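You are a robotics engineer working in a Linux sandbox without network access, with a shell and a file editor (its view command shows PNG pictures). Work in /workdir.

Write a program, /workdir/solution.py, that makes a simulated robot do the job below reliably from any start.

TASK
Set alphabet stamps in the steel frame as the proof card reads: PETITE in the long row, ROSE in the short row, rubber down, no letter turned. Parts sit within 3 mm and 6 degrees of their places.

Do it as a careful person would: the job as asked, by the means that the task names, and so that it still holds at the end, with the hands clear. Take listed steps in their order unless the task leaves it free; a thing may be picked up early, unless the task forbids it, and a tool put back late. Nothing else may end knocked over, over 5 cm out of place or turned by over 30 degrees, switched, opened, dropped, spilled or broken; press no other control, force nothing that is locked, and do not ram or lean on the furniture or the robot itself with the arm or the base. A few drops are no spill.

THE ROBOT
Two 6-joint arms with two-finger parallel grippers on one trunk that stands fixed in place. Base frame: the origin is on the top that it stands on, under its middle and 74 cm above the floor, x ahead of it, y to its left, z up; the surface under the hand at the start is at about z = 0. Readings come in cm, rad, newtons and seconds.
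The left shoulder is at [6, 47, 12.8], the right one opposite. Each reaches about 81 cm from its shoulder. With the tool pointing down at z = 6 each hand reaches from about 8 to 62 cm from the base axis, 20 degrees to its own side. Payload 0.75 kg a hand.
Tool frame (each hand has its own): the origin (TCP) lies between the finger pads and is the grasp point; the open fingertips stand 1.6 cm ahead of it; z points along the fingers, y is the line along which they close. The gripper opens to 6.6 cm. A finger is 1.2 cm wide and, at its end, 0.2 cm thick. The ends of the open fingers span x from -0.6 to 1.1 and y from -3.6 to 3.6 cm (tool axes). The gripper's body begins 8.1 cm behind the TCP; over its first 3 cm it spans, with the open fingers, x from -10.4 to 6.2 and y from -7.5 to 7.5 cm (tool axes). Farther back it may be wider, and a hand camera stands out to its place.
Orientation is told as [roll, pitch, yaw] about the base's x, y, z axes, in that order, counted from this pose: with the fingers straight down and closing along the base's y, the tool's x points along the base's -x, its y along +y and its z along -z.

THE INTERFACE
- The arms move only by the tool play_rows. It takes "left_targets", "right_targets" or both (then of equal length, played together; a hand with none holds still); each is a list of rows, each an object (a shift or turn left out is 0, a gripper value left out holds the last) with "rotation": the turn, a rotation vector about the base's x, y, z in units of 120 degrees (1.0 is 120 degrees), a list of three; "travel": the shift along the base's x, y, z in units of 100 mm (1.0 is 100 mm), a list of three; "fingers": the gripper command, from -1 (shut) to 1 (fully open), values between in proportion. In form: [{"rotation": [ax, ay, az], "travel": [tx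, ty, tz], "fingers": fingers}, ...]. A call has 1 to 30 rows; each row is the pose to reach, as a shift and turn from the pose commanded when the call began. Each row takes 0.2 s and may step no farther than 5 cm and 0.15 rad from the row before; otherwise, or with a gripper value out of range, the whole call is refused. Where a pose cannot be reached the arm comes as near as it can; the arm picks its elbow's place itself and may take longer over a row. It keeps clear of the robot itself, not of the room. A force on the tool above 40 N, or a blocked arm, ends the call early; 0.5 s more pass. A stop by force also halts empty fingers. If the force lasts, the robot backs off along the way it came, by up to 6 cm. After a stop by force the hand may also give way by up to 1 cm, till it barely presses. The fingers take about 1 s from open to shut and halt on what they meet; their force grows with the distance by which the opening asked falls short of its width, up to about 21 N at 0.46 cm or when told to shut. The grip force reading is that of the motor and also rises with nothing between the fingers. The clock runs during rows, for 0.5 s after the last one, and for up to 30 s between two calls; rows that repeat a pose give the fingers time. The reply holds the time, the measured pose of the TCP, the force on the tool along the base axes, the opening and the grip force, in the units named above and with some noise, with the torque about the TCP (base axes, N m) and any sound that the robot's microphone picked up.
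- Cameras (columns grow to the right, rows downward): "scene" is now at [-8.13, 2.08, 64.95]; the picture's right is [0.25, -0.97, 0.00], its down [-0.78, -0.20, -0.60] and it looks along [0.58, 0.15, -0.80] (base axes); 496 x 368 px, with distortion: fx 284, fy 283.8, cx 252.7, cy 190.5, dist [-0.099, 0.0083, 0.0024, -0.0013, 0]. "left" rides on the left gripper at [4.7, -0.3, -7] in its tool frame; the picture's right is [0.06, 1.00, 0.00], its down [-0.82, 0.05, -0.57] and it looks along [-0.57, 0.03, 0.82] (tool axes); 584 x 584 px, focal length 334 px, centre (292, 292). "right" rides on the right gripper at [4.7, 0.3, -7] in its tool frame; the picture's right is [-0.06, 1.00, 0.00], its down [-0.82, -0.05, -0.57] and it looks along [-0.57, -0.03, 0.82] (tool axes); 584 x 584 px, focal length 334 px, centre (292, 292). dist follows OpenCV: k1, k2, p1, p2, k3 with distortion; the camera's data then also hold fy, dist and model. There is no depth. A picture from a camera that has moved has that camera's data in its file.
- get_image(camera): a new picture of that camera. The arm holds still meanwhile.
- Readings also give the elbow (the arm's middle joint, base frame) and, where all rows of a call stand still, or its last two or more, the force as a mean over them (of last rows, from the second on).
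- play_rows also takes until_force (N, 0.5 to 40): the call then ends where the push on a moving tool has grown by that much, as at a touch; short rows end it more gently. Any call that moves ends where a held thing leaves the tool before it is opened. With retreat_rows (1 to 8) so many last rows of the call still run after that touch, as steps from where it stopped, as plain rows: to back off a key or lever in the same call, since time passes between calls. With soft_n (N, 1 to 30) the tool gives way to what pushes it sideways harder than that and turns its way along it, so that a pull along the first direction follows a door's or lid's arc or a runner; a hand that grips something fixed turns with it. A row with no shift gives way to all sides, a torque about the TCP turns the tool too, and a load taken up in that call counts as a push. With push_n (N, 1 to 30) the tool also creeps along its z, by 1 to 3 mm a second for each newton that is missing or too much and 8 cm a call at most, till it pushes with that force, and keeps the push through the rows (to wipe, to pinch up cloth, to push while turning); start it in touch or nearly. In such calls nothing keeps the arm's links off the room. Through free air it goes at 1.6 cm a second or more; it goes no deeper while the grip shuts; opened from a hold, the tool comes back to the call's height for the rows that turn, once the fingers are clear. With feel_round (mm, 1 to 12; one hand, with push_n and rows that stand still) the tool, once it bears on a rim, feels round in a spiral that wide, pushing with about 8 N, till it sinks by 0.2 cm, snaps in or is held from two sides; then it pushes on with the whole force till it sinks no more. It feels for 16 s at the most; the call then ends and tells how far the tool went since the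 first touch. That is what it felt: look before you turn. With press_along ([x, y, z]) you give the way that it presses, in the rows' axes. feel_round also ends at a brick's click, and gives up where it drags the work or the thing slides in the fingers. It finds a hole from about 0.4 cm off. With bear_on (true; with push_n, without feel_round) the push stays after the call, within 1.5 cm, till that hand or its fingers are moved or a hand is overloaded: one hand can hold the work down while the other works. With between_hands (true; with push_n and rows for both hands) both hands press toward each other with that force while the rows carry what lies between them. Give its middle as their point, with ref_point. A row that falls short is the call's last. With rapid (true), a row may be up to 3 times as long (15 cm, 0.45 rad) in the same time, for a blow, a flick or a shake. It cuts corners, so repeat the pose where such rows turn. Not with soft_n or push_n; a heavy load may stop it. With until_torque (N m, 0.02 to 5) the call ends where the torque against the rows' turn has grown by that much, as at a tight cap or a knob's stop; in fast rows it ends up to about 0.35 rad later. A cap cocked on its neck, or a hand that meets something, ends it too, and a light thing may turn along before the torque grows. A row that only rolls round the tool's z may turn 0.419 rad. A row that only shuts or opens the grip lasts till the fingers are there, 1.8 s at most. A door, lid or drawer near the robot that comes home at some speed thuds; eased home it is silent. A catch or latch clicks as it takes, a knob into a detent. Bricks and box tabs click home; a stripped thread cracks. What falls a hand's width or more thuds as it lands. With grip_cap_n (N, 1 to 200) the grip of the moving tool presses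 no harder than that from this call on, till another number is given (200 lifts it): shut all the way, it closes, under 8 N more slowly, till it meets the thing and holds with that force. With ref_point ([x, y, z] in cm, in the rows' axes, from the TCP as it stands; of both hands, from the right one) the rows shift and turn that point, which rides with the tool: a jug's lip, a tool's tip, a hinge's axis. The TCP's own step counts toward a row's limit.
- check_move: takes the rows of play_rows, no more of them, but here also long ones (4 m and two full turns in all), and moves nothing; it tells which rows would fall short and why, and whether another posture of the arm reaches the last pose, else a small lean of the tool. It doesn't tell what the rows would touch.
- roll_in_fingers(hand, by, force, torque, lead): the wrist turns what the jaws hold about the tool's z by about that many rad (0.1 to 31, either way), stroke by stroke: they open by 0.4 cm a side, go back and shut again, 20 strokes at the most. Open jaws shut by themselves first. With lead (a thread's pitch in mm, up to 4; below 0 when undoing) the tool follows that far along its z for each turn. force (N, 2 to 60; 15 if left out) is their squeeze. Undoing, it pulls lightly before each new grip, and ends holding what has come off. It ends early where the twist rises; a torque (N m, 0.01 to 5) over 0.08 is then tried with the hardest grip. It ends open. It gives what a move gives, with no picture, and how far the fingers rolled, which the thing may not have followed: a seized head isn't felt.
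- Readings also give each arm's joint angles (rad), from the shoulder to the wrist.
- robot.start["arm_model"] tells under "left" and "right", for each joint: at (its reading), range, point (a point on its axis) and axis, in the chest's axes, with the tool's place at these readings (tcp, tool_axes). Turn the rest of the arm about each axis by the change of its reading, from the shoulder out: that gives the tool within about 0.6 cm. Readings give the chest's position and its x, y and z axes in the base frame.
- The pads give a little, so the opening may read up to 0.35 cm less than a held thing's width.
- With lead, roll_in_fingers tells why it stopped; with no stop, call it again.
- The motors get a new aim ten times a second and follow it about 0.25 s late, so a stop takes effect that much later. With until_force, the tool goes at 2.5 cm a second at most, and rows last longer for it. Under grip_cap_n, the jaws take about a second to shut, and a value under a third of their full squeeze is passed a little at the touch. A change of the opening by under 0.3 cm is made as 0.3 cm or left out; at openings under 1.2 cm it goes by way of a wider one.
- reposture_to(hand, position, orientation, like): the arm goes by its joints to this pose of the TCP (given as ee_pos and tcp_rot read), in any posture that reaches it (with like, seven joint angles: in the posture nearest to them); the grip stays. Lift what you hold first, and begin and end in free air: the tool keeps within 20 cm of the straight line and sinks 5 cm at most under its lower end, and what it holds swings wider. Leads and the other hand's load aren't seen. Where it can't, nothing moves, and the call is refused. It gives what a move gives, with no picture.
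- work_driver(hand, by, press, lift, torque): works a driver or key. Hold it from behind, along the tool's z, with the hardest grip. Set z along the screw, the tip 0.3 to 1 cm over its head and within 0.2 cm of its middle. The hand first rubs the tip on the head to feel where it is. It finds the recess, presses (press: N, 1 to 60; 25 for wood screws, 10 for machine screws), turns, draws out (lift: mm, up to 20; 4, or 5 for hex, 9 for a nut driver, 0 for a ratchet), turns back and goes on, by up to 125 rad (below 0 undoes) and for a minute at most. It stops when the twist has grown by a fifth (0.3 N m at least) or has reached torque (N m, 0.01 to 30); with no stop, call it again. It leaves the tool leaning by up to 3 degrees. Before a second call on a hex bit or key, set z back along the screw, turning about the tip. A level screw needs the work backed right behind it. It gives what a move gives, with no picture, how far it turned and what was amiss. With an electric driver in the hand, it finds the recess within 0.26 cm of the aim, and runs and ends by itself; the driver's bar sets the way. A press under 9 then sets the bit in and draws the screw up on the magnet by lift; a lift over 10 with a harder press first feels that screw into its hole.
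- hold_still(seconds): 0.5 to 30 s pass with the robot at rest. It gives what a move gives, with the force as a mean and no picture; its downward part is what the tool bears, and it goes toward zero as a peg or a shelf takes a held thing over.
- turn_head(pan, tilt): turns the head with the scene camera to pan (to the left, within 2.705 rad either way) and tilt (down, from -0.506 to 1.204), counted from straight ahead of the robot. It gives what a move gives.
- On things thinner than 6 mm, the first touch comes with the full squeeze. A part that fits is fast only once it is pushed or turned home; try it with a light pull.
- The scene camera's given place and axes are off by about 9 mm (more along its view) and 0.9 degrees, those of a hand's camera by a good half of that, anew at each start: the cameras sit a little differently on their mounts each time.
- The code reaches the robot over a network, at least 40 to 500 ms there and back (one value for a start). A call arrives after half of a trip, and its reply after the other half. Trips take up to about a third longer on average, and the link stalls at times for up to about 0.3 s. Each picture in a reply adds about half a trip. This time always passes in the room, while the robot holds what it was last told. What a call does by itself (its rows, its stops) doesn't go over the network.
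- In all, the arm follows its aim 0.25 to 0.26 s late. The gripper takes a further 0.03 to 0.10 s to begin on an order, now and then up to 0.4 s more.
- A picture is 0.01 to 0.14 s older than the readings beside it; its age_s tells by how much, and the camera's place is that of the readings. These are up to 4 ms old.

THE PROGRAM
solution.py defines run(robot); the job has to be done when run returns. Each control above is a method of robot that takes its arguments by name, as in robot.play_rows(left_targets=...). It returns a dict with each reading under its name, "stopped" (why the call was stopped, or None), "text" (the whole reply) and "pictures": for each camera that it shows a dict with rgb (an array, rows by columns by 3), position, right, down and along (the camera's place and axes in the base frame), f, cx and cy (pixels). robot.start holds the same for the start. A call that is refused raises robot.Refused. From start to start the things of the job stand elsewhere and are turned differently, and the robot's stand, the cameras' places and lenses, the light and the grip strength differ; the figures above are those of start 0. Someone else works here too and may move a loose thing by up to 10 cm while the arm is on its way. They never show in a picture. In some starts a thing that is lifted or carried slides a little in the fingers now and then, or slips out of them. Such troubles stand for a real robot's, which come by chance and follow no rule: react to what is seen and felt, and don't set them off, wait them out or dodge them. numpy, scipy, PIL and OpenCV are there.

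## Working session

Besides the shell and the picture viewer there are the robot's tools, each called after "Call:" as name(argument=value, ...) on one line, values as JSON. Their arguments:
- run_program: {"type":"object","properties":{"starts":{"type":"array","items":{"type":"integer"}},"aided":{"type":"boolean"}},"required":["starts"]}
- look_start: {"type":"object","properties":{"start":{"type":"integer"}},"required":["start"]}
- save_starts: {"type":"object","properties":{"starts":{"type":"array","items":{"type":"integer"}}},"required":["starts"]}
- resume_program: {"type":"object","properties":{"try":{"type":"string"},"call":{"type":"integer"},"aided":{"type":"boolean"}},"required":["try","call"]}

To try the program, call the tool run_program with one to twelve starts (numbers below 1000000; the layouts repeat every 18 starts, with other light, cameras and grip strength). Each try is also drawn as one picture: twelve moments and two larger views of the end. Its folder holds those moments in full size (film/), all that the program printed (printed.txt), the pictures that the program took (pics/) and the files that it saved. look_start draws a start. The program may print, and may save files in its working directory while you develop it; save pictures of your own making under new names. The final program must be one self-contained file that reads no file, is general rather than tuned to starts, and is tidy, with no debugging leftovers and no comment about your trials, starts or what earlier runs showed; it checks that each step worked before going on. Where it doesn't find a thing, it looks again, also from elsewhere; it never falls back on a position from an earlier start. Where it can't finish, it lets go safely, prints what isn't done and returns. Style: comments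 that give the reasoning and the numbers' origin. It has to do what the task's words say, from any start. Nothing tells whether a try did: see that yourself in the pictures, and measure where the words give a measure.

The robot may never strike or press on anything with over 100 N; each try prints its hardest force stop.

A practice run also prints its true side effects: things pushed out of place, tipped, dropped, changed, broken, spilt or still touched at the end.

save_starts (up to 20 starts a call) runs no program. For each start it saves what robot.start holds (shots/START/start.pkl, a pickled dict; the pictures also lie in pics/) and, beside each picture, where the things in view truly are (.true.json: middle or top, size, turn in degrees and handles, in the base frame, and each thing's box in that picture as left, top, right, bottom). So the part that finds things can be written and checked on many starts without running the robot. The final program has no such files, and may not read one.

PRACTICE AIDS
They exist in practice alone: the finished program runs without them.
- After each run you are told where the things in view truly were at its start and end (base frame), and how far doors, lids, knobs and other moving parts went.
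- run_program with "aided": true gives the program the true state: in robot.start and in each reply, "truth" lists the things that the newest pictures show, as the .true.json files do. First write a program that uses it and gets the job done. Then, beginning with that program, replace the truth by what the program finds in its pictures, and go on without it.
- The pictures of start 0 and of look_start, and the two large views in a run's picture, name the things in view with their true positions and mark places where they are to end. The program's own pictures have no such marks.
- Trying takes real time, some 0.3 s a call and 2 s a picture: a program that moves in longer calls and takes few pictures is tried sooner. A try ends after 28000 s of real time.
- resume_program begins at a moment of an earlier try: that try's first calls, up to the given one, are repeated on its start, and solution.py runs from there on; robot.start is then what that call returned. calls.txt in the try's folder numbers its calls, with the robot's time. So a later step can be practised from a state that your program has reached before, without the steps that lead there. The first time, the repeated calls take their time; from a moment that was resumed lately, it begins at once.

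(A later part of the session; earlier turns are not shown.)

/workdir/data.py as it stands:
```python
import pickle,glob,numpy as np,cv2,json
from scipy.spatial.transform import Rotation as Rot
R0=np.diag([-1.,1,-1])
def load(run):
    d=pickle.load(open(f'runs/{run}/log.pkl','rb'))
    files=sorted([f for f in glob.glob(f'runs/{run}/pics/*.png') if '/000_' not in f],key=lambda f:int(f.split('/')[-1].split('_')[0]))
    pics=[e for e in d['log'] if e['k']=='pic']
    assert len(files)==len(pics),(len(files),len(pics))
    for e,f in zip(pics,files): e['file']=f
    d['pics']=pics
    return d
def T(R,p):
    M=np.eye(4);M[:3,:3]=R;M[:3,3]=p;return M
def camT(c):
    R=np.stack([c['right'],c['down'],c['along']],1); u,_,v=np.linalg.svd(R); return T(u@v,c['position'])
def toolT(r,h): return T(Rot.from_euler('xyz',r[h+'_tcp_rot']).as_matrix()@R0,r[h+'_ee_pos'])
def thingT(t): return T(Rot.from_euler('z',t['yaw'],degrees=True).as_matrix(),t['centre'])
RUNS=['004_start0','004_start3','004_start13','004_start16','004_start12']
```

```bash
cd /workdir; mkdir -p src
cat > src/10_head.py <<'E'
"""Set the alphabet stamps in the steel frame: PETITE in the long row, ROSE in the short one.

1. The scene camera finds the frame, the proof card, the craft board and the free table.
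2. Each hand camera looks at the frame and sweeps its side of the table.  That reads the
   letters and also calibrates the arm, whose readings are several degrees off.
3. Stamp by stamp, a grasp is planned that keeps the gripper clear of everything else.  A stamp
   that lies on its side, is hemmed in, or is out of reach of the arm that serves its pocket is
   first set down on a free spot and grasped anew.
4. The hand camera sees the held stamp and the frame in one picture and guides it in.
5. Every step is checked by eye, and the whole setting is read once more at the end.

Lengths are in cm and angles in rad.  Poses are 4 x 4 matrices in the base frame.
"""

from collections import namedtuple
from functools import lru_cache
from itertools import product

import cv2
import numpy as np

E
cat > src/20_things.py <<'E'
# ---------------------------------------------------------------------------------------------
# The things of the job.  Their sizes are measured from hand-camera pictures.
# ---------------------------------------------------------------------------------------------

# Stamp axes: origin in the middle, z toward the lettered end, x and y to the letter's right and top.
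STAMP_HALF = np.array([1.1, 1.1, 2.3])
RUBBER_THICKNESS = 0.3

# Frame axes: origin under the plate's middle, x along the reading direction, y from the label
# toward the long row.  A stamp whose letter is not turned has the axes of the frame.
ROWS = (("PETITE", 3.5), ("ROSE", -2.3))  # the word and the y of its row
PITCH = 2.6
POCKET_HALF = 1.12
RIM_HALF = (1.72, 1.62)  # from an end pocket's middle to the outside of the wall
PLATE_HALF = (9.96, 6.37)
LABEL = (-5.015, 5.015, -5.925, -4.5)  # x from, x to, y from, y to
FLOOR_Z, LEDGE_Z, RIM_Z = 0.8, 2.3, 2.4  # the pocket's mouth is a ledge just below the rim

Pocket = namedtuple("Pocket", "letter x y")
POCKETS = [Pocket(letter, (k - (len(word) - 1) / 2) * PITCH, y)
           for word, y in ROWS for k, letter in enumerate(word)]

BOARD_HALF = np.array([37.0, 14.5])
BOARD_Z = 0.6

# The proof card leans back on a low stand.  Its axes lie like the frame's.
CARD_CORNERS = np.array([[-11, -3.33, 0.96], [11, -3.33, 0.96], [11, 2.79, 12.45], [-11, 2.79, 12.45]])

# Outlines of the letters on the stamps' tops, in 0.1 mm; "/" begins a hole.  B, C, F, L and Q
# are not needed, but have to be told from their look-alikes.
E
cat glyphs.txt >> src/20_things.py; echo >> src/20_things.py; echo >> src/20_things.py
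cat > src/30_poses.py <<'E'
# ---------------------------------------------------------------------------------------------
# Poses and boxes
# ---------------------------------------------------------------------------------------------

def pose_of(rotation=None, position=(0, 0, 0)):
    pose = np.eye(4)
    if rotation is not None:
        pose[:3, :3] = rotation
    pose[:3, 3] = position
    return pose


def shift(x=0.0, y=0.0, z=0.0):
    return pose_of(position=(x, y, z))


def turn_x(angle):
    c, s = np.cos(angle), np.sin(angle)
    return np.array([[1, 0, 0, 0], [0, c, -s, 0], [0, s, c, 0], [0, 0, 0, 1.0]])


def turn_y(angle):
    c, s = np.cos(angle), np.sin(angle)
    return np.array([[c, 0, s, 0], [0, 1, 0, 0], [-s, 0, c, 0], [0, 0, 0, 1.0]])


def turn_z(angle):
    c, s = np.cos(angle), np.sin(angle)
    return np.array([[c, -s, 0, 0], [s, c, 0, 0], [0, 0, 1, 0], [0, 0, 0, 1.0]])


def rotation_of(vector):
    return cv2.Rodrigues(np.array(vector, float))[0]


def vector_of(rotation):
    """Rotation vector; worked out directly for small turns, which OpenCV rounds to zero."""
    if np.trace(rotation[:3, :3]) > 2.9999:
        return (rotation - rotation.T)[[2, 0, 1], [1, 2, 0]] / 2
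    return cv2.Rodrigues(np.ascontiguousarray(rotation[:3, :3]))[0].ravel()


def inverse(pose):
    return pose_of(pose[:3, :3].T, -pose[:3, 3] @ pose[:3, :3])


def carry(pose, points):
    return np.asarray(points) @ pose[:3, :3].T + pose[:3, 3]


def nudged(pose, step, pivot=None):
    """The pose turned about the pivot by step[:3], then shifted by step[3:] (base axes)."""
    pivot = pose[:3, 3] if pivot is None else pivot
    rotation = rotation_of(step[:3])
    return pose_of(rotation, pivot - rotation @ pivot + step[3:]) @ pose


def step_between(start, end):
    """The step for which nudged(start, step) is end."""
    return np.r_[vector_of(end[:3, :3] @ start[:3, :3].T), end[:3, 3] - start[:3, 3]]


def apart(a, b):
    return np.linalg.norm(a[:2, 3] - b[:2, 3])


def yaw_of(pose):
    return np.arctan2(pose[1, 0], pose[0, 0])


def wrapped(angle):
    return (angle + np.pi) % (2 * np.pi) - np.pi


def unit(vectors):
    return vectors / (np.linalg.norm(vectors, axis=-1, keepdims=True) + 1e-12)


def grid(xs, ys, z=0.0):
    """Points of a level plane, indexed [y, x]."""
    x, y = np.meshgrid(xs, ys)
    return np.stack([x, y, np.full(x.shape, z)], -1)


Box = namedtuple("Box", "pose half")


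def frame_boxes(frame):
    boxes = [Box(frame @ shift(z=FLOOR_Z / 2), np.array([*PLATE_HALF, FLOOR_Z / 2]))]
    for word, y in ROWS:
        half = np.array([(len(word) - 1) / 2 * PITCH + RIM_HALF[0], RIM_HALF[1], RIM_Z / 2])
        boxes.append(Box(frame @ shift(0, y, RIM_Z / 2), half))
    return boxes


def card_boxes(card):
    rise = CARD_CORNERS[2] - CARD_CORNERS[1]
    sheet = card @ shift(*CARD_CORNERS.mean(0)) @ turn_x(np.arctan2(rise[2], rise[1]))
    return [Box(sheet @ shift(z=-0.2), np.array([11.0, np.linalg.norm(rise) / 2, 0.3])),
            Box(card @ shift(z=0.8), np.array([9.0, 3.9, 0.8]))]


def seat(frame, pocket):
    """The pose of a stamp that is properly set in this pocket."""
    return frame @ shift(pocket.x, pocket.y, FLOOR_Z + STAMP_HALF[2])


E
cat > src/40_edges.py <<'E'
# ---------------------------------------------------------------------------------------------
# Pictures, and fitting a model's edges to them
# ---------------------------------------------------------------------------------------------

def camera_pose(picture):
    u, _, v = np.linalg.svd(np.stack([picture[axis] for axis in ("right", "down", "along")], 1))
    return pose_of(u @ v, picture["position"])


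def lookup(image, pixels, interpolation=cv2.INTER_LINEAR):
    """Values of an image at an array of (column, row) positions."""
    shape = pixels.shape[:-1]
    table = pixels.astype(np.float32).reshape(shape[0], -1, 2)
    values = cv2.remap(image, table, None, interpolation, borderMode=cv2.BORDER_REPLICATE)
    return values.reshape(shape + image.shape[2:])


class View:
    """A pinhole picture with the best known pose of its camera."""

    def __init__(self, rgb, focal, centre, pose):
        smooth = cv2.GaussianBlur(rgb.astype(np.float32), (0, 0), 0.7)  # calms the grain
        red, green, blue = cv2.split(smooth)
        greyness = -1.5 * (cv2.absdiff(green, red) + cv2.absdiff(green, blue))
        self.image = cv2.merge([red, green, blue, greyness])
        self.focal = focal
        self.centre = np.array(centre) - 0.5  # array indices count from the first pixel's middle
        self.pose = pose
        self.blind = np.ones(rgb.shape[:2], np.uint8)  # the border, and later the fingers
        self.blind[4:-4, 4:-4] = 0

    def local(self, points):
        return (points - self.pose[:3, 3]) @ self.pose[:3, :3]

    def project(self, points):
        local = self.local(points)
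        return local[..., :2] / np.maximum(local[..., 2:], 0.05) * self.focal + self.centre

    def cast(self, pixels, z):
        """Where the rays through these pixels meet the level plane at height z."""
        flat = (np.asarray(pixels) - self.centre) / self.focal
        rays = np.concatenate([flat, np.ones_like(flat[..., :1])], -1) @ self.pose[:3, :3].T
        return self.pose[:3, 3] + rays * (z - self.pose[2, 3]) / np.minimum(rays[..., 2:], -1e-3)

    def colours(self, points):
        return lookup(self.image, self.project(points))[..., :3]

    def sees(self, points, boxes=()):
        """Which points are in the picture and hidden by neither the fingers nor the boxes."""
        seen = lookup(self.blind, self.project(points), cv2.INTER_NEAREST) == 0
        seen &= self.local(points)[..., 2] > 2
        for box in boxes:
            back = inverse(box.pose)
            eye = carry(back, self.pose[:3, 3])
            rays = carry(back, points) - eye + 1e-9
            low, high = (-box.half - eye) / rays, (box.half - eye) / rays
            enter, leave = np.minimum(low, high).max(-1), np.maximum(low, high).min(-1)
            seen &= (enter > leave) | (enter > 0.98) | (leave < 0)  # 0.98: not its own surface
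        return seen


# What an edge looks like: any change of colour, or brighter or greyer on its left as seen.
ANY, BRIGHTER, GREYER = range(3)
EDGE_CONTRAST = 7  # grey levels over two pixels; well above the smoothed grain

Edges = namedtuple("Edges", "points tangents kinds")
Fit = namedtuple("Fit", "pose share count information")


def line_edges(corners, spacing, kind, closed=False):
    """Points along a chain of straight edges."""
    corners = np.array(corners, float)
    if closed:
        corners = np.vstack([corners, corners[:1]])
    parts = []
    for start, end in zip(corners[:-1], corners[1:]):
        count = int(round(np.linalg.norm(end - start) / spacing))
        along = (np.arange(count)[:, None] + 0.5) / max(count, 1)
        parts.append(Edges(start + along * (end - start), np.tile(unit(end - start), (count, 1)),
                           np.full(count, kind)))
    return joined(parts)


def joined(parts):
    return Edges(*(np.concatenate(field) for field in zip(*parts)))


def chosen(edges, mask):
    return Edges(*(field[mask] for field in edges))


def rectangle(x0, x1, y0, y1, z):
    return [(x0, y0, z), (x1, y0, z), (x1, y1, z), (x0, y1, z)]


def edge_responses(view, pose, edges, pivot, reach):
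    """Contrast across each edge point, in half-pixel steps out to `reach` pixels on both sides,
    and how many pixels the point moves that way for a step of the pose."""
    points = carry(pose, edges.points)
    pixels = view.project(points)
    along = unit(view.project(points + 0.02 * edges.tangents @ pose[:3, :3].T) - pixels)
    across = np.stack([along[:, 1], -along[:, 0]], 1)
    probes = pixels[:, None] + np.arange(-reach - 1, reach + 1.01, 0.5)[:, None] * across[:, None]
    profile = sum(lookup(view.image, probes + k * along[:, None]) for k in (-1.5, 0, 1.5)) / 3
    change = profile[:, 4:] - profile[:, :-4]
    contrast = np.choose(edges.kinds[:, None], [np.linalg.norm(change[..., :3], axis=2) * 0.8,
                                                change[..., :3].mean(2), change[..., 3]])
    local = view.local(points)
    pull = np.c_[across, -(across * local[:, :2]).sum(1) / local[:, 2]] * view.focal / local[:, 2:]
    pull = pull @ view.pose[:3, :3].T
    return contrast, np.c_[np.cross(points - pivot, pull), pull]


def search_edges(view, pose, edges, spread, pivot, seed=0):
    """Coarse alignment.  Poses are drawn around the guess, and the draw narrows around those
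    that put the most edge points on contrast, so that single false edges cannot trap it."""
    random = np.random.default_rng(seed)
    for scale in (1.0, 0.35):
        visible = chosen(edges, view.sees(carry(pose, edges.points)))
        if len(visible.points) < 12:
            break
        visible = chosen(visible, slice(None, None, 1 + len(visible.points) // 200))
        sigma = scale * np.array(spread)
        slopes = edge_responses(view, pose, visible, pivot, 1)[1]
        reach = int(np.clip(2.5 * np.median(np.linalg.norm(slopes * sigma, axis=1)), 5, 50))
        contrast = edge_responses(view, pose, visible, pivot, reach)[0]
        contrast = np.clip(contrast / (3.5 * EDGE_CONTRAST), 0, 1).astype(np.float32)
        mean, covariance = np.zeros(6), np.diag(sigma ** 2)
        for k in range(7):
            smooth = cv2.GaussianBlur(contrast, (0, 1), max(1.5, reach / 4 * 0.72 ** k))
            steps = random.multivariate_normal(mean, covariance, 1500 if k == 0 else 600)
            columns = np.clip(2 * (steps @ slopes.T + reach) + 0.5, 0, 4 * reach).astype(int)
            best = steps[np.argsort(-smooth[np.arange(len(smooth)), columns].sum(1))[:20]]
            mean, covariance = best.mean(0), 1.5 * np.cov(best.T)
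        pose = nudged(pose, mean, pivot)
    return pose


def fit_edges(view, guess, edges, spread, pivot=None, boxes=(), start=None, reaches=(5, 3.5, 2.5)):
    """Least-squares pose from the nearest edges.  `spread` is how far the guess may be off (turns
    about the pivot, then shifts); `share` tells how much of the visible model was confirmed."""
    pivot = guess[:3, 3] if pivot is None else pivot
    pose = guess if start is None else start
    edges = chosen(edges, view.sees(carry(pose, edges.points), boxes))
    if len(edges.points) < 12:
        return Fit(guess, 0.0, 0, np.zeros((6, 6)))
    prior = np.diag(np.array(spread, float) ** -2)
    rows = np.arange(len(edges.points))
    for reach in reaches:
        contrast, slopes = edge_responses(view, pose, edges, pivot, reach)
        offsets = np.arange(-reach + 0.5, reach - 0.49, 0.5)
        middle = contrast[:, 1:-1]
        peaks = middle * ((middle >= contrast[:, 2:]) & (middle > contrast[:, :-2]))
        best = np.argmax(peaks * np.exp(-(offsets / reach) ** 2), 1)
        before, at, after = (contrast[rows, best + k] for k in range(3))
        found = offsets[best] + 0.25 * (before - after) / np.minimum(before - 2 * at + after, -1e-3)
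        usable = peaks[rows, best] > EDGE_CONTRAST
        moved = pose @ inverse(guess)
        drift = np.r_[vector_of(moved), carry(moved, pivot) - pivot]
        step = np.zeros(6)
        for width in (0.5, 0.3, 0.2, 0.2):  # outliers are weighted down ever harder
            # The factor 4 stands for half a pixel of error in each edge point.
            weights = 4 * usable / (1 + ((found - slopes @ step) / (width * reach)) ** 2)
            information = slopes.T @ (slopes * weights[:, None])
            step = np.linalg.solve(information + prior, slopes.T @ (weights * found) - prior @ drift)
        pose = nudged(pose, step, pivot)
    confirmed = usable & (np.abs(found - slopes @ step) < 1.2)
    return Fit(pose, confirmed.mean(), int(confirmed.sum()), information)


def locate(view, guess, edges, spread, pivot=None, boxes=(), good=0.8, tries=3):
    """Fit from the guess; while that is not convincing, search more widely."""
    pivot = guess[:3, 3] if pivot is None else pivot
    best = fit_edges(view, guess, edges, spread, pivot, boxes)
    for seed in range(tries):
        if best.share >= good:
            break
        unhidden = chosen(edges, view.sees(carry(guess, edges.points), boxes)) if boxes else edges
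        if len(unhidden.points) < 12:
            break
        start = search_edges(view, guess, unhidden, spread, pivot, seed)
        best = max(best, fit_edges(view, guess, edges, spread, pivot, boxes, start),
                   key=lambda fit: fit.share)
    return best


@lru_cache(None)
def frame_markings():
    """The label and the steel rims, which are brighter than what lies around them."""
    parts = [line_edges(rectangle(*LABEL, FLOOR_Z), 0.45, BRIGHTER, True)]
    for word, y in ROWS:
        x = (len(word) - 1) / 2 * PITCH + RIM_HALF[0]
        outside = rectangle(-x, x, y - RIM_HALF[1], y + RIM_HALF[1], RIM_Z)
        parts.append(line_edges(outside, 0.4, BRIGHTER, True))
    for _, x, y in POCKETS:
        mouth = rectangle(x - POCKET_HALF, x + POCKET_HALF, y - POCKET_HALF, y + POCKET_HALF, LEDGE_Z)
        parts.append(line_edges(mouth[::-1], 0.55, BRIGHTER, True))
    return joined(parts)


def frame_edges(view, frame):
    x, y = PLATE_HALF
    plate = line_edges(rectangle(-x, x, -y, y, FLOOR_Z - 0.04), 0.6, GREYER, True)
    # On sides that face the camera the grey ends at the plate's foot, not at its top.
    eye = carry(inverse(frame), view.pose[:3, 3])
    plate.points[np.cross(plate.tangents, eye - plate.points)[:, 2] < 0, 2] = 0.03
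    return joined([plate, frame_markings()])


@lru_cache(None)
def glyph_outlines(letter):
    return [np.array([point.split(",") for point in loop.split()], float) / 100
            for loop in GLYPHS[letter].split("/")]


@lru_cache(None)
def block_edges(facing, letter):
    """Edges of a stamp's wooden block.  `facing` tells for each axis which face (-1, 0 for
    none, or 1) is turned to the camera."""
    low, high = -STAMP_HALF + [0, 0, RUBBER_THICKNESS], STAMP_HALF
    parts = []
    for axis, signs in product(range(3), product((-1, 1), repeat=2)):
        others = [k for k in range(3) if k != axis]
        if any(facing[k] == sign for k, sign in zip(others, signs)):
            ends = np.array([low + 0.15, high - 0.15])
            for k, sign in zip(others, signs):
                ends[:, k] = high[k] - 0.01 if sign > 0 else low[k] + 0.01  # edges are eased
            parts.append(line_edges(ends, 0.25 if axis == 2 else 0.17, ANY))
    if letter and facing[2] > 0:
        for loop in glyph_outlines(letter):
            parts.append(line_edges(np.c_[loop, np.full(len(loop), high[2])][::-1], 0.25, BRIGHTER, True))
    return joined(parts)


def stamp_edges(view, pose, letter=None):
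    eye = carry(inverse(pose), view.pose[:3, 3])
    return block_edges(tuple((np.sign(eye) * (np.abs(eye) > STAMP_HALF)).astype(int)), letter)


E
cat > src/50_detect.py <<'E'
# ---------------------------------------------------------------------------------------------
# Finding stamps in a hand camera's picture
# ---------------------------------------------------------------------------------------------

Sighting = namedtuple("Sighting", "letter fit detail")  # detail: pixels per cm across the face
PLAN_SCALE = 12  # pixels per cm in a top view; what the camera resolves from the sweep's height
FACE = np.linspace(-0.98, 0.98, 40)  # samples across a stamp's top, just inside its edges


def normalised(patches):
    """Rows scaled so that their dot products are correlation coefficients."""
    return unit(patches - patches.mean(-1, keepdims=True)).astype(np.float32)


def glyph_image(letter, blur):
    """Bright face with the dark letter; 0.2 mm pixels, rows along y, the middle at (75, 75)."""
    fine = np.full((755, 755), 255, np.uint8)
    cv2.fillPoly(fine, [np.rint(loop * 250 + 377).astype(np.int32) for loop in glyph_outlines(letter)], 0)
    image = cv2.resize(fine, (151, 151), interpolation=cv2.INTER_AREA).astype(np.float32)
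    return cv2.GaussianBlur(image, (0, 0), blur * 50)


def glyph_bank(points, turns, blur):
    """Every letter at every turn, sampled at these points: the (letter, turn) pairs and the rows."""
    names, rows = [], []
    for letter in GLYPHS:
        image = glyph_image(letter, blur)
        for turn in turns:
            names.append((letter, turn))
            rows.append(lookup(image, carry(turn_z(-turn), points)[..., :2] * 50 + 75).ravel())
    return names, normalised(np.array(rows))


@lru_cache(None)
def turned_glyphs():
    """For the first match: the disc inside a face, at turns 6 degrees apart."""
    steps = np.arange(-PLAN_SCALE, PLAN_SCALE + 1) / PLAN_SCALE
    points = grid(steps, steps)
    disc = np.linalg.norm(points, axis=2) <= 1.0
    return (disc, *glyph_bank(points[disc], np.radians(np.arange(0, 360, 6)), 0.08))


@lru_cache(None)
def square_glyphs(blur):
    return glyph_bank(grid(FACE, FACE), np.arange(4) * np.pi / 2, blur)


def face_detail(view, pose):
    top = carry(pose, [0, 0, STAMP_HALF[2]])
    return view.focal / view.local(top)[2] * (unit(view.pose[:3, 3] - top) @ pose[:3, 2])


def read_letter(view, pose):
    """Letter on the face of a stamp whose edges are known, its quarter turn, and the correlation."""
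    face = view.colours(carry(pose, grid(FACE, FACE, STAMP_HALF[2]))).mean(2)
    face /= cv2.blur(cv2.morphologyEx(face, cv2.MORPH_CLOSE, np.ones((15, 15))), (9, 9)) + 1  # shadows
    names, bank = square_glyphs(round(float(np.clip(1 / max(face_detail(view, pose), 1), 0.03, 0.12)), 2))
    scores = bank @ normalised(face.ravel())
    return (*names[np.argmax(scores)], scores.max())


def is_wood(colours):
    red, green, blue = np.moveaxis(colours, -1, 0)
    return (red > 0.97 * green) & (red < 1.5 * green) & (green > 1.04 * blue) & (red > 35)


def is_rubber(colours):
    red, green, blue = np.moveaxis(colours, -1, 0)
    return (red > 1.5 * green + 4) & (red - green > 2.0 * (green - blue))


def letter_guesses(view):
    """Places, turns and letters of dark marks on wood, from a top view at the stamps' height."""
    height = BOARD_Z + 2 * STAMP_HALF[2]
    reach = 1.5 * (view.pose[2, 3] - height)  # farther out the faces are seen too obliquely
    if reach < 4:
        return
    corner = np.r_[view.pose[:2, 3] - reach, height]
    size = int(2 * reach * PLAN_SCALE)
    lens = np.array([[view.focal, 0, view.centre[0]], [0, view.focal, view.centre[1]], [0, 0, 1]])
    warp = lens @ np.c_[view.pose[:2, :3].T / PLAN_SCALE, view.local(corner)]
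    plan = cv2.warpPerspective(view.image[..., :3].astype(np.uint8), warp, (size, size),
                               flags=cv2.INTER_LINEAR | cv2.WARP_INVERSE_MAP)
    blind = cv2.warpPerspective(view.blind, warp, (size, size), borderValue=1,
                                flags=cv2.INTER_NEAREST | cv2.WARP_INVERSE_MAP)
    ground = cv2.morphologyEx(plan, cv2.MORPH_CLOSE, np.ones((9, 9)))[::2, ::2]  # wipes out strokes
    ink = (plan[::2, ::2, 0] < 0.72 * ground[..., 0]) & (blind[::2, ::2] == 0)
    ink[ink] = is_wood(ground[ink])
    density = cv2.GaussianBlur(ink.astype(np.float32), (0, 0), 0.5 * PLAN_SCALE / 2)
    peaks = (density == cv2.dilate(density, np.ones((9, 9)))) & (density > 0.1)
    disc, names, bank = turned_glyphs()
    slack = 5  # pixels between the middle of the ink and that of the face
    for row, column in 2 * np.argwhere(peaks):
        side = len(disc) + 2 * slack
        patch = cv2.getRectSubPix(plan, (side, side), (float(column), float(row))).mean(2)
        windows = np.lib.stride_tricks.sliding_window_view(patch, disc.shape)[:, :, disc]
        scores = normalised(windows) @ bank.T
        down, right, best = np.unravel_index(np.argmax(scores), scores.shape)
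        if scores.max() > 0.7:
            x, y = corner[:2] + np.array([column + right - slack, row + down - slack]) / PLAN_SCALE
            letter, turn = names[best]
            yield letter, shift(x, y, height - STAMP_HALF[2]) @ turn_z(turn)


def upright_stamps(view, surface_at):
    """Stamps that stand with a readable letter up; surface_at(x, y) tells what they stand on."""
    sightings = []
    for letter, pose in letter_guesses(view):
        middle = view.project(carry(pose, [0, 0, STAMP_HALF[2]]))
        top = view.cast(middle, surface_at(*pose[:2, 3]) + 2 * STAMP_HALF[2])
        pose[:3, 3] = top - [0, 0, STAMP_HALF[2]]
        if not view.sees(carry(pose, rectangle(-0.8, 0.8, -0.8, 0.8, STAMP_HALF[2]))).all():
            continue
        spread = [0.01, 0.01, 0.1, 0.5, 0.5, 0.5]
        fit = fit_edges(view, pose, stamp_edges(view, pose, letter), spread, reaches=(4, 3, 2))
        read, turn, score = read_letter(view, fit.pose)
        if (read, turn) != (letter, 0):
            pose = fit.pose @ turn_z(turn)
            fit = fit_edges(view, pose, stamp_edges(view, pose, read), spread, reaches=(3, 2))
            letter, turn, score = read_letter(view, fit.pose)
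        # The print on the label and the card matches some letters, too, but has no block round it.
        if score > 0.85 and fit.share > 0.6 and all(apart(fit.pose, s.fit.pose) > 1 for s in sightings):
            fit = fit._replace(pose=fit.pose @ turn_z(turn))
            sightings.append(Sighting(letter, fit, face_detail(view, fit.pose)))
    return sightings


E
cat > src/60_arm.py <<'E'
# ---------------------------------------------------------------------------------------------
# The arms: kinematics and calibration
# ---------------------------------------------------------------------------------------------

# From the robot's arm model.  Joints: waist, shoulder, elbow, forearm roll, wrist, tool roll.
SHOULDERS = {"left": np.array([6.0, 47.0, 12.8]), "right": np.array([6.0, -47.0, 12.8])}
UPPER_ARM, FOREARM, HAND = (5.955, 0.0, 30.0), 30.0, 19.97
# The joints' ranges, less a margin for sag.  The elbow and the wrist also stay well bent,
# since near straight a small move of the tool takes a large one of the joints.
JOINT_LOW = np.array([-2.0, -1.5, 0.55, -2.2, 0.25, -3.0])
JOINT_HIGH = np.array([2.0, 1.19, 3.05, 2.2, 2.15, 3.0])
TOOL_DOWN = turn_y(np.pi)

# The hand cameras in the tool frame, as the robot's readings place them.
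CAMERA_MOUNTS = {"left": pose_of(rotation_of([-0.490, -0.462, 1.460]), [4.717, -0.284, -7.0]),
                 "right": pose_of(rotation_of([-0.469, -0.498, 1.575]), [4.715, 0.283, -7.074])}

FULL_GAP = 6.6
PINCH = np.array([0.35, 0.0, 1.6])  # between the fingertips, which is where they bear
# Corners of one finger in the tool frame, y counted outward from its pad, as the cameras show it.
FINGER_HULL = np.array([[0.91, 0, 1.6], [-0.19, 0, 1.6], [0.85, 0.2, 1.6], [-0.19, 0.2, 1.6],
                        [1.6, 2.1, -2.0], [2.8, 0.55, -4.0], [2.8, 2.7, -4.0], [-2.8, 0.6, -4.6],
                        [-2.8, 2.7, -4.6], [2.5, 0.6, -6.0], [2.5, 2.7, -6.0], [-2.3, 0.6, -7.3],
                        [2.0, 0.6, -7.3], [2.0, 2.7, -7.3]])
FINGER_OUTLINE = (([1.39, 1.57, -1.5], [0.78, 0.18, 1.6], 0.2), ([0.91, 0, 1.6], [-0.19, -0.01, 1.6], 0.1),
                  ([-0.19, -0.01, 1.6], [-2.3, 0.58, -4.1], 0.25))  # from, to, spacing


def finger_points(points, gap, side):
    return (np.array(points) + [0, gap / 2, 0]) * [1, side, 1]


def forward(joints):
    """Tool pose relative to the shoulder."""
    waist, shoulder, elbow, roll, wrist, spin = joints
    return (turn_z(waist) @ turn_y(shoulder) @ shift(*UPPER_ARM) @ turn_y(elbow) @ shift(z=FOREARM)
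            @ turn_z(roll) @ turn_y(wrist) @ turn_z(spin) @ shift(z=HAND))


def backward(tool):
    """Joints (elbow up) for a tool pose relative to the shoulder; stretched if out of reach."""
    x, y, z = tool[:3, 3] - HAND * tool[:3, 2]
    upper, kink = np.hypot(UPPER_ARM[0], UPPER_ARM[2]), np.arctan2(UPPER_ARM[0], UPPER_ARM[2])
    cosine = (x * x + y * y + z * z - upper ** 2 - FOREARM ** 2) / (2 * upper * FOREARM)
    bend = np.arccos(min(1.0, max(-1.0, cosine)))
    lean = np.arctan2(np.hypot(x, y), z) - np.arctan2(FOREARM * np.sin(bend), upper + FOREARM * np.cos(bend))
    waist = np.arctan2(y, x)
    rest = (turn_z(waist) @ turn_y(lean + bend)).T @ tool
    return np.array([waist, lean - kink, bend + kink, np.arctan2(rest[1, 2], rest[0, 2]),
                     np.arccos(min(1.0, rest[2, 2])), np.arctan2(rest[2, 1], -rest[2, 0])])


class ArmModel:
    """Where an arm's tool and camera truly are for given joint readings."""

    # Likely size of each error: six joint zeros, the stand's two tilts and three shifts, and what
    # is left of the camera's mounting (two tilts, three shifts) once it has seen the fingers.
    ERROR_SIZES = np.array([0.03, 0.015, 0.02, 0.06, 0.04, 0.06, 0.007, 0.007, 0.4, 0.4, 0.3,
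                            0.005, 0.005, 0.1, 0.1, 0.1])

    def __init__(self, name):
        self.name = name
        self.shoulder = SHOULDERS[name]
        self.mount = CAMERA_MOUNTS[name]
        self.set_errors(np.zeros(len(self.ERROR_SIZES)))

    def set_errors(self, errors):
        self.errors = errors
        self.stand = pose_of(rotation_of([*errors[6:8], 0]), self.shoulder + errors[8:11])
        self.flange = pose_of(rotation_of([*errors[11:13], 0]), errors[13:16])

    def tool_at(self, joints):
        return self.stand @ forward(joints + self.errors[:6]) @ self.flange

    def joints_for(self, tool):
        return backward(inverse(self.stand) @ tool @ inverse(self.flange)) - self.errors[:6]

    def reaches(self, tool, margin=0.0):
        joints = self.joints_for(tool)
        margins = margin * np.array([1, 0.2, 0.2, 1, 1, 1])  # corrections are mostly turns
        return bool(np.all(joints > JOINT_LOW + margins) and np.all(joints < JOINT_HIGH - margins))

    def joints_of_picture(self, picture):
        """The camera's pose is the steadiest of the readings, so the joints are taken from it."""
        return backward(shift(*-self.shoulder) @ camera_pose(picture) @ inverse(CAMERA_MOUNTS[self.name]))

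    def error_slopes(self, joints, point):
        """Step of a point that rides with the camera, for a unit change of each error."""
        links = (None, None, UPPER_ARM, (0, 0, FOREARM), None, None)
        pose, hinges = self.stand, []
        for angle, axis, link in zip(joints + self.errors[:6], (2, 1, 1, 2, 1, 2), links):
            pose = pose @ shift(*link) if link else pose
            hinges.append((pose[:3, axis], pose[:3, 3]))
            pose = pose @ (turn_z if axis == 2 else turn_y)(angle)
        columns = [np.r_[axis, np.cross(axis, point - origin)] for axis, origin in hinges]
        for part in (self.stand, pose @ shift(z=HAND)):
            columns += [np.r_[part[:3, k], np.cross(part[:3, k], point - part[:3, 3])] for k in range(2)]
            columns += [np.r_[0, 0, 0, part[:3, k]] for k in range(3)]
        return np.array(columns).T

    def view(self, picture, gap):
        tool = self.tool_at(self.joints_of_picture(picture))
        view = View(picture["rgb"], picture["f"], (picture["cx"], picture["cy"]), tool @ self.mount)
        for side in (-1, 1):
            corners = view.project(carry(tool, finger_points(FINGER_HULL, gap, side)))
            hull = cv2.convexHull(np.rint(corners).astype(np.int32))
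            cv2.fillConvexPoly(view.blind, hull, 1)
            cv2.polylines(view.blind, [hull], True, 1, 7)
        return view

    def calibrate_mount(self, pictures):
        """Place the camera by the open fingers.  In the mean of several pictures they alone are sharp."""
        first = pictures[0]
        mean = np.mean([picture["rgb"] for picture in pictures], 0)
        view = View(mean, first["f"], (first["cx"], first["cy"]), CAMERA_MOUNTS[self.name])
        edges = joined([line_edges(finger_points([start, end], FULL_GAP, side)[::-side], spacing, BRIGHTER)
                        for side in (-1, 1) for start, end, spacing in FINGER_OUTLINE])
        fit = locate(view, np.eye(4), edges, [0.008] * 3 + [0.5] * 3, view.pose[:3, 3], good=0.9, tries=8)
        self.mount = inverse(fit.pose) @ view.pose
        return fit.share > 0.7


class Calibration:
    """Adjusts both arms' errors, and the places of the frame and the stamps that they saw, until
    all pictures agree with one another and everything stands level at its known height."""

    MODEL_NOISE = np.diag(np.array([0.002] * 3 + [0.03] * 3) ** 2)  # what the arm model leaves over

    def __init__(self, models):
        self.models = models
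        self.marks = []  # poses
        self.height_known = []
        self.sightings = []

    def add_mark(self, pose, height=None):
        self.marks.append(shift(*pose[:2, 3], pose[2, 3] if height is None else height) @ turn_z(yaw_of(pose)))
        self.height_known.append(height is not None)
        return len(self.marks) - 1

    def add_sighting(self, model, picture, view, mark, fit):
        weight = np.linalg.inv(np.linalg.inv(fit.information + 1e-3 * np.eye(6)) + self.MODEL_NOISE)
        self.sightings.append((model, model.joints_of_picture(picture), mark, inverse(view.pose) @ fit.pose, weight))

    def solve(self, rounds=3):
        size = len(ArmModel.ERROR_SIZES)
        first_mark = size * len(self.models)
        for k in range(rounds):
            stiffness = np.concatenate([ArmModel.ERROR_SIZES ** -2] * len(self.models)
                                       + [[0.01, 0.01, 0.01, 1e8 if known else 0.01] for known in self.height_known])
            normal, pull = np.diag(stiffness), np.zeros(len(stiffness))
            pull[:first_mark] = -stiffness[:first_mark] * np.concatenate([m.errors for m in self.models])
            for model, joints, mark, in_camera, weight in self.sightings:
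                seen = model.tool_at(joints) @ model.mount @ in_camera
                miss = step_between(seen, self.marks[mark])
                slopes = np.c_[model.error_slopes(joints, seen[:3, 3]), -np.eye(6)[:, 2:]]
                where = np.r_[size * self.models.index(model) + np.arange(size), first_mark + 4 * mark + np.arange(4)]
                if k > 0:  # by now only a false sighting is far off
                    weight = weight / (1 + miss @ weight @ miss / 20)
                normal[np.ix_(where, where)] += slopes.T @ weight @ slopes
                pull[where] += slopes.T @ weight @ miss
            step = np.linalg.solve(normal, pull)
            for model, change in zip(self.models, step[:first_mark].reshape(-1, size)):
                model.set_errors(model.errors + change)
            for mark, change in enumerate(step[first_mark:].reshape(-1, 4)):
                self.marks[mark] = nudged(self.marks[mark], np.r_[0, 0, change])


E
cat > build.py <<'E'
import glob,sys
s=''.join(open(f).read() for f in sorted(glob.glob('/workdir/src/*.py'))).rstrip()+'\n'
open('/workdir/sol.py','w').write(s)
if len(sys.argv)>1:
    for f in sys.argv[1:]:
        if f!='final': s+='\n\n'+open(f).read()
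    open('/workdir/solution.py','w').write(s)
E
cat > t11.py <<'E'
import data,pickle,time,sys
from sol import *
np.set_printoptions(precision=2,suppress=True,linewidth=190)
for run in data.RUNS:
    d=data.load(run); fr=[t for t in d['truth'] if 'frame' in t['name']][0]; F=data.thingT(fr);F[2,3]=.6
    B=data.thingT([t for t in d['truth'] if 'board' in t['name']][0])
    surf=lambda x,y: .6*np.all(abs(carry(inverse(B),[x,y,0])[:2])<BOARD_HALF)
    st=[t for t in d['truth'] if 'letter' in t['name']]
    ms=[ArmModel('left'),ArmModel('right')]; cal=Calibration(ms); mk=cal.add_mark(F,.6)
    pic=lambda e:dict(e['cam'],rgb=cv2.imread(e['file'])[:,:,::-1])
    for m in ms:
        es=[e for e in d['pics'] if e['h']==m.name and e['tag'] in('high','frame')]
        print(run,m.name,m.calibrate_mount([pic(e) for e in es[-3:]]),(m.mount-CAMERA_MOUNTS[m.name])[:3,3])
    m=ms[0]
    for e in [e for e in d['pics'] if e['h']=='left' and e['tag']=='frame'][:3]:
        p=pic(e); v=m.view(p,6.6); f=locate(v,cal.marks[0],frame_edges(v,F),[.05]*3+[.7]*3,(v.pose@inverse(m.mount))[:3,3]); cal.add_sighting(m,p,v,0,f); cal.solve()
    marks={}; errs=[];t0=time.time();n=0;miss=0
    for e in [e for e in d['pics'] if e['h']=='left' and e['tag'] in('high','low')]:
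        p=pic(e); v=m.view(p,6.6); S=upright_stamps(v,surf); n+=1; got=[]
        for s in S:
            i=np.argmin([apart(s.fit.pose,data.thingT(t)) for t in st]); t=st[i]; dd=step_between(data.thingT(t),s.fit.pose); got.append(i)
            if t['name'].split()[1].upper()!=s.letter or np.linalg.norm(dd[3:])>1.5 or (abs(dd[2])>.1 and s.letter not in 'IO'): print('  BAD',e['file'],t['name'],s.letter,dd,s.fit.share); continue
            errs.append(np.r_[dd[3:],s.fit.share,read_letter(v,s.fit.pose)[2],s.detail])
            if abs(dd[2])>1: continue
            if i not in marks: marks[i]=cal.add_mark(s.fit.pose,t['centre'][2])
            cal.add_sighting(m,p,v,marks[i],s.fit)
        for i,t in enumerate(st):
            P=data.thingT(t)
            if i not in got and not t['tilt'] and v.sees(carry(P,rectangle(-1.4,1.4,-1.4,1.4,2.3))).all() and apart(P,v.pose)<1.3*(v.pose[2,3]-5.2): print('  miss',e['file'],t['name'])
        cal.solve()
    errs=np.array(errs); print('  n',len(errs),'mean',errs.mean(0),'sd',errs.std(0),'min',errs.min(0)[3:],'t/pic',(time.time()-t0)/n); print('  ',np.degrees(m.errors[:8]),m.errors[8:11],m.errors[13:])
E
export OMP_NUM_THREADS=1 OPENBLAS_NUM_THREADS=1; python3 build.py; python3 t11.py
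```

```text
004_start0 left True [ 0.04 -0.42 -0.55]
004_start0 right True [-0.27  0.16  0.1 ]
  BAD runs/004_start0/pics/024_left.png letter e stamp E [-0.02 -0.02  0.03  1.06  1.09  0.22] 0.9183673469387755
  BAD runs/004_start0/pics/026_left.png letter e stamp E [0.   0.   0.05 0.51 1.41 0.21] 0.9591836734693877
  BAD runs/004_start0/pics/030_left.png letter e stamp E [-0.   -0.01  0.02  1.03  1.11 -0.03] 0.9251700680272109
  miss runs/004_start0/pics/037_left.png letter o stamp
  miss runs/004_start0/pics/039_left.png letter q stamp
  BAD runs/004_start0/pics/076_left.png letter p stamp P [ 0.    0.   -0.03 -0.8   1.61  0.6 ] 0.8819444444444444
  n 65 mean [ 0.1   1.02  0.03  0.96  0.98 16.44] sd [0.38 0.12 0.11 0.04 0.01 5.33] min [0.83 0.94 6.57] t/pic 0.09302971476600283
   [-0.13  0.22  0.22  4.16 -0.23 -3.37  0.25 -0.3 ] [0.   0.   0.09] [0.04 0.   0.03]
004_start3 left True [ 0.38  0.22 -0.67]
004_start3 right True [ 0.55 -0.01 -0.44]
  miss runs/004_start3/pics/031_left.png letter f stamp
  miss runs/004_start3/pics/049_left.png letter l stamp
  n 45 mean [ 0.67  0.47  0.02  0.95  0.98 17.63] sd [0.12 0.16 0.13 0.05 0.02 5.18] min [0.76 0.91 6.64] t/pic 0.07274894153370577
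   [ 0.37  0.12  0.58  2.03 -2.11  1.96  0.11 -0.31] [0.   0.   0.08] [ 0.04 -0.   -0.04]
004_start13 left True [-0.06  0.23 -0.28]
004_start13 right True [ 0.72  0.13 -0.68]
  n 45 mean [ 0.47  0.09  0.    0.97  0.98 16.13] sd [0.12 0.12 0.14 0.03 0.02 5.79] min [0.89 0.94 6.93] t/pic 0.07980509102344513
   [ 0.04  0.17 -0.36  0.74 -0.4  -1.23 -0.05  0.1 ] [ 0.    0.   -0.03] [0.01 0.01 0.05]
004_start16 left True [ 0.25 -0.21 -1.03]
004_start16 right True [-0.04  0.14 -0.22]
  n 53 mean [ 0.34 -0.19 -0.01  0.97  0.98 15.95] sd [0.07 0.05 0.07 0.03 0.01 5.14] min [0.9  0.95 6.98] t/pic 0.08669090270996094
   [ 0.11  0.48 -0.62 -0.52 -0.64 -0.97  0.13 -0.27] [-0.   -0.   -0.03] [ 0.05 -0.02  0.01]
004_start12 left True [-0.46 -0.37  0.11]
004_start12 right True [ 0.03  0.78 -0.21]
  BAD runs/004_start12/pics/023_left.png letter o stamp O [-0.01  0.01 -0.03 -1.48 -1.06 -0.24] 0.9788732394366197
  BAD runs/004_start12/pics/023_left.png letter q stamp Q [-0.01  0.   -0.02 -1.28 -1.08 -0.08] 0.9047619047619048
  BAD runs/004_start12/pics/023_left.png letter c stamp C [-0.    0.01 -0.05 -1.09 -1.18  0.01] 0.9927536231884058
  miss runs/004_start12/pics/023_left.png letter i stamp
  BAD runs/004_start12/pics/025_left.png letter o stamp O [-0.01  0.01 -0.03 -1.44 -1.01 -0.12] 0.9436619718309859
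  BAD runs/004_start12/pics/025_left.png letter q stamp Q [-0.01  0.   -0.02 -1.32 -1.1  -0.09] 0.9183673469387755
  BAD runs/004_start12/pics/025_left.png letter c stamp C [-0.   -0.   -0.03 -1.1  -1.19 -0.05] 0.8840579710144928
  miss runs/004_start12/pics/043_left.png letter l stamp
  miss runs/004_start12/pics/059_left.png letter f stamp
  n 31 mean [-0.14 -1.18 -0.01  0.97  0.98 19.74] sd [0.18 0.19 0.07 0.04 0.01 5.18] min [ 0.88  0.96 10.48] t/pic 0.06821449100971222
   [ 0.02  0.15  0.06 -5.02 -0.8   1.51 -0.36 -0.06] [0.   0.   0.01] [ 0.06  0.   -0.05]
```

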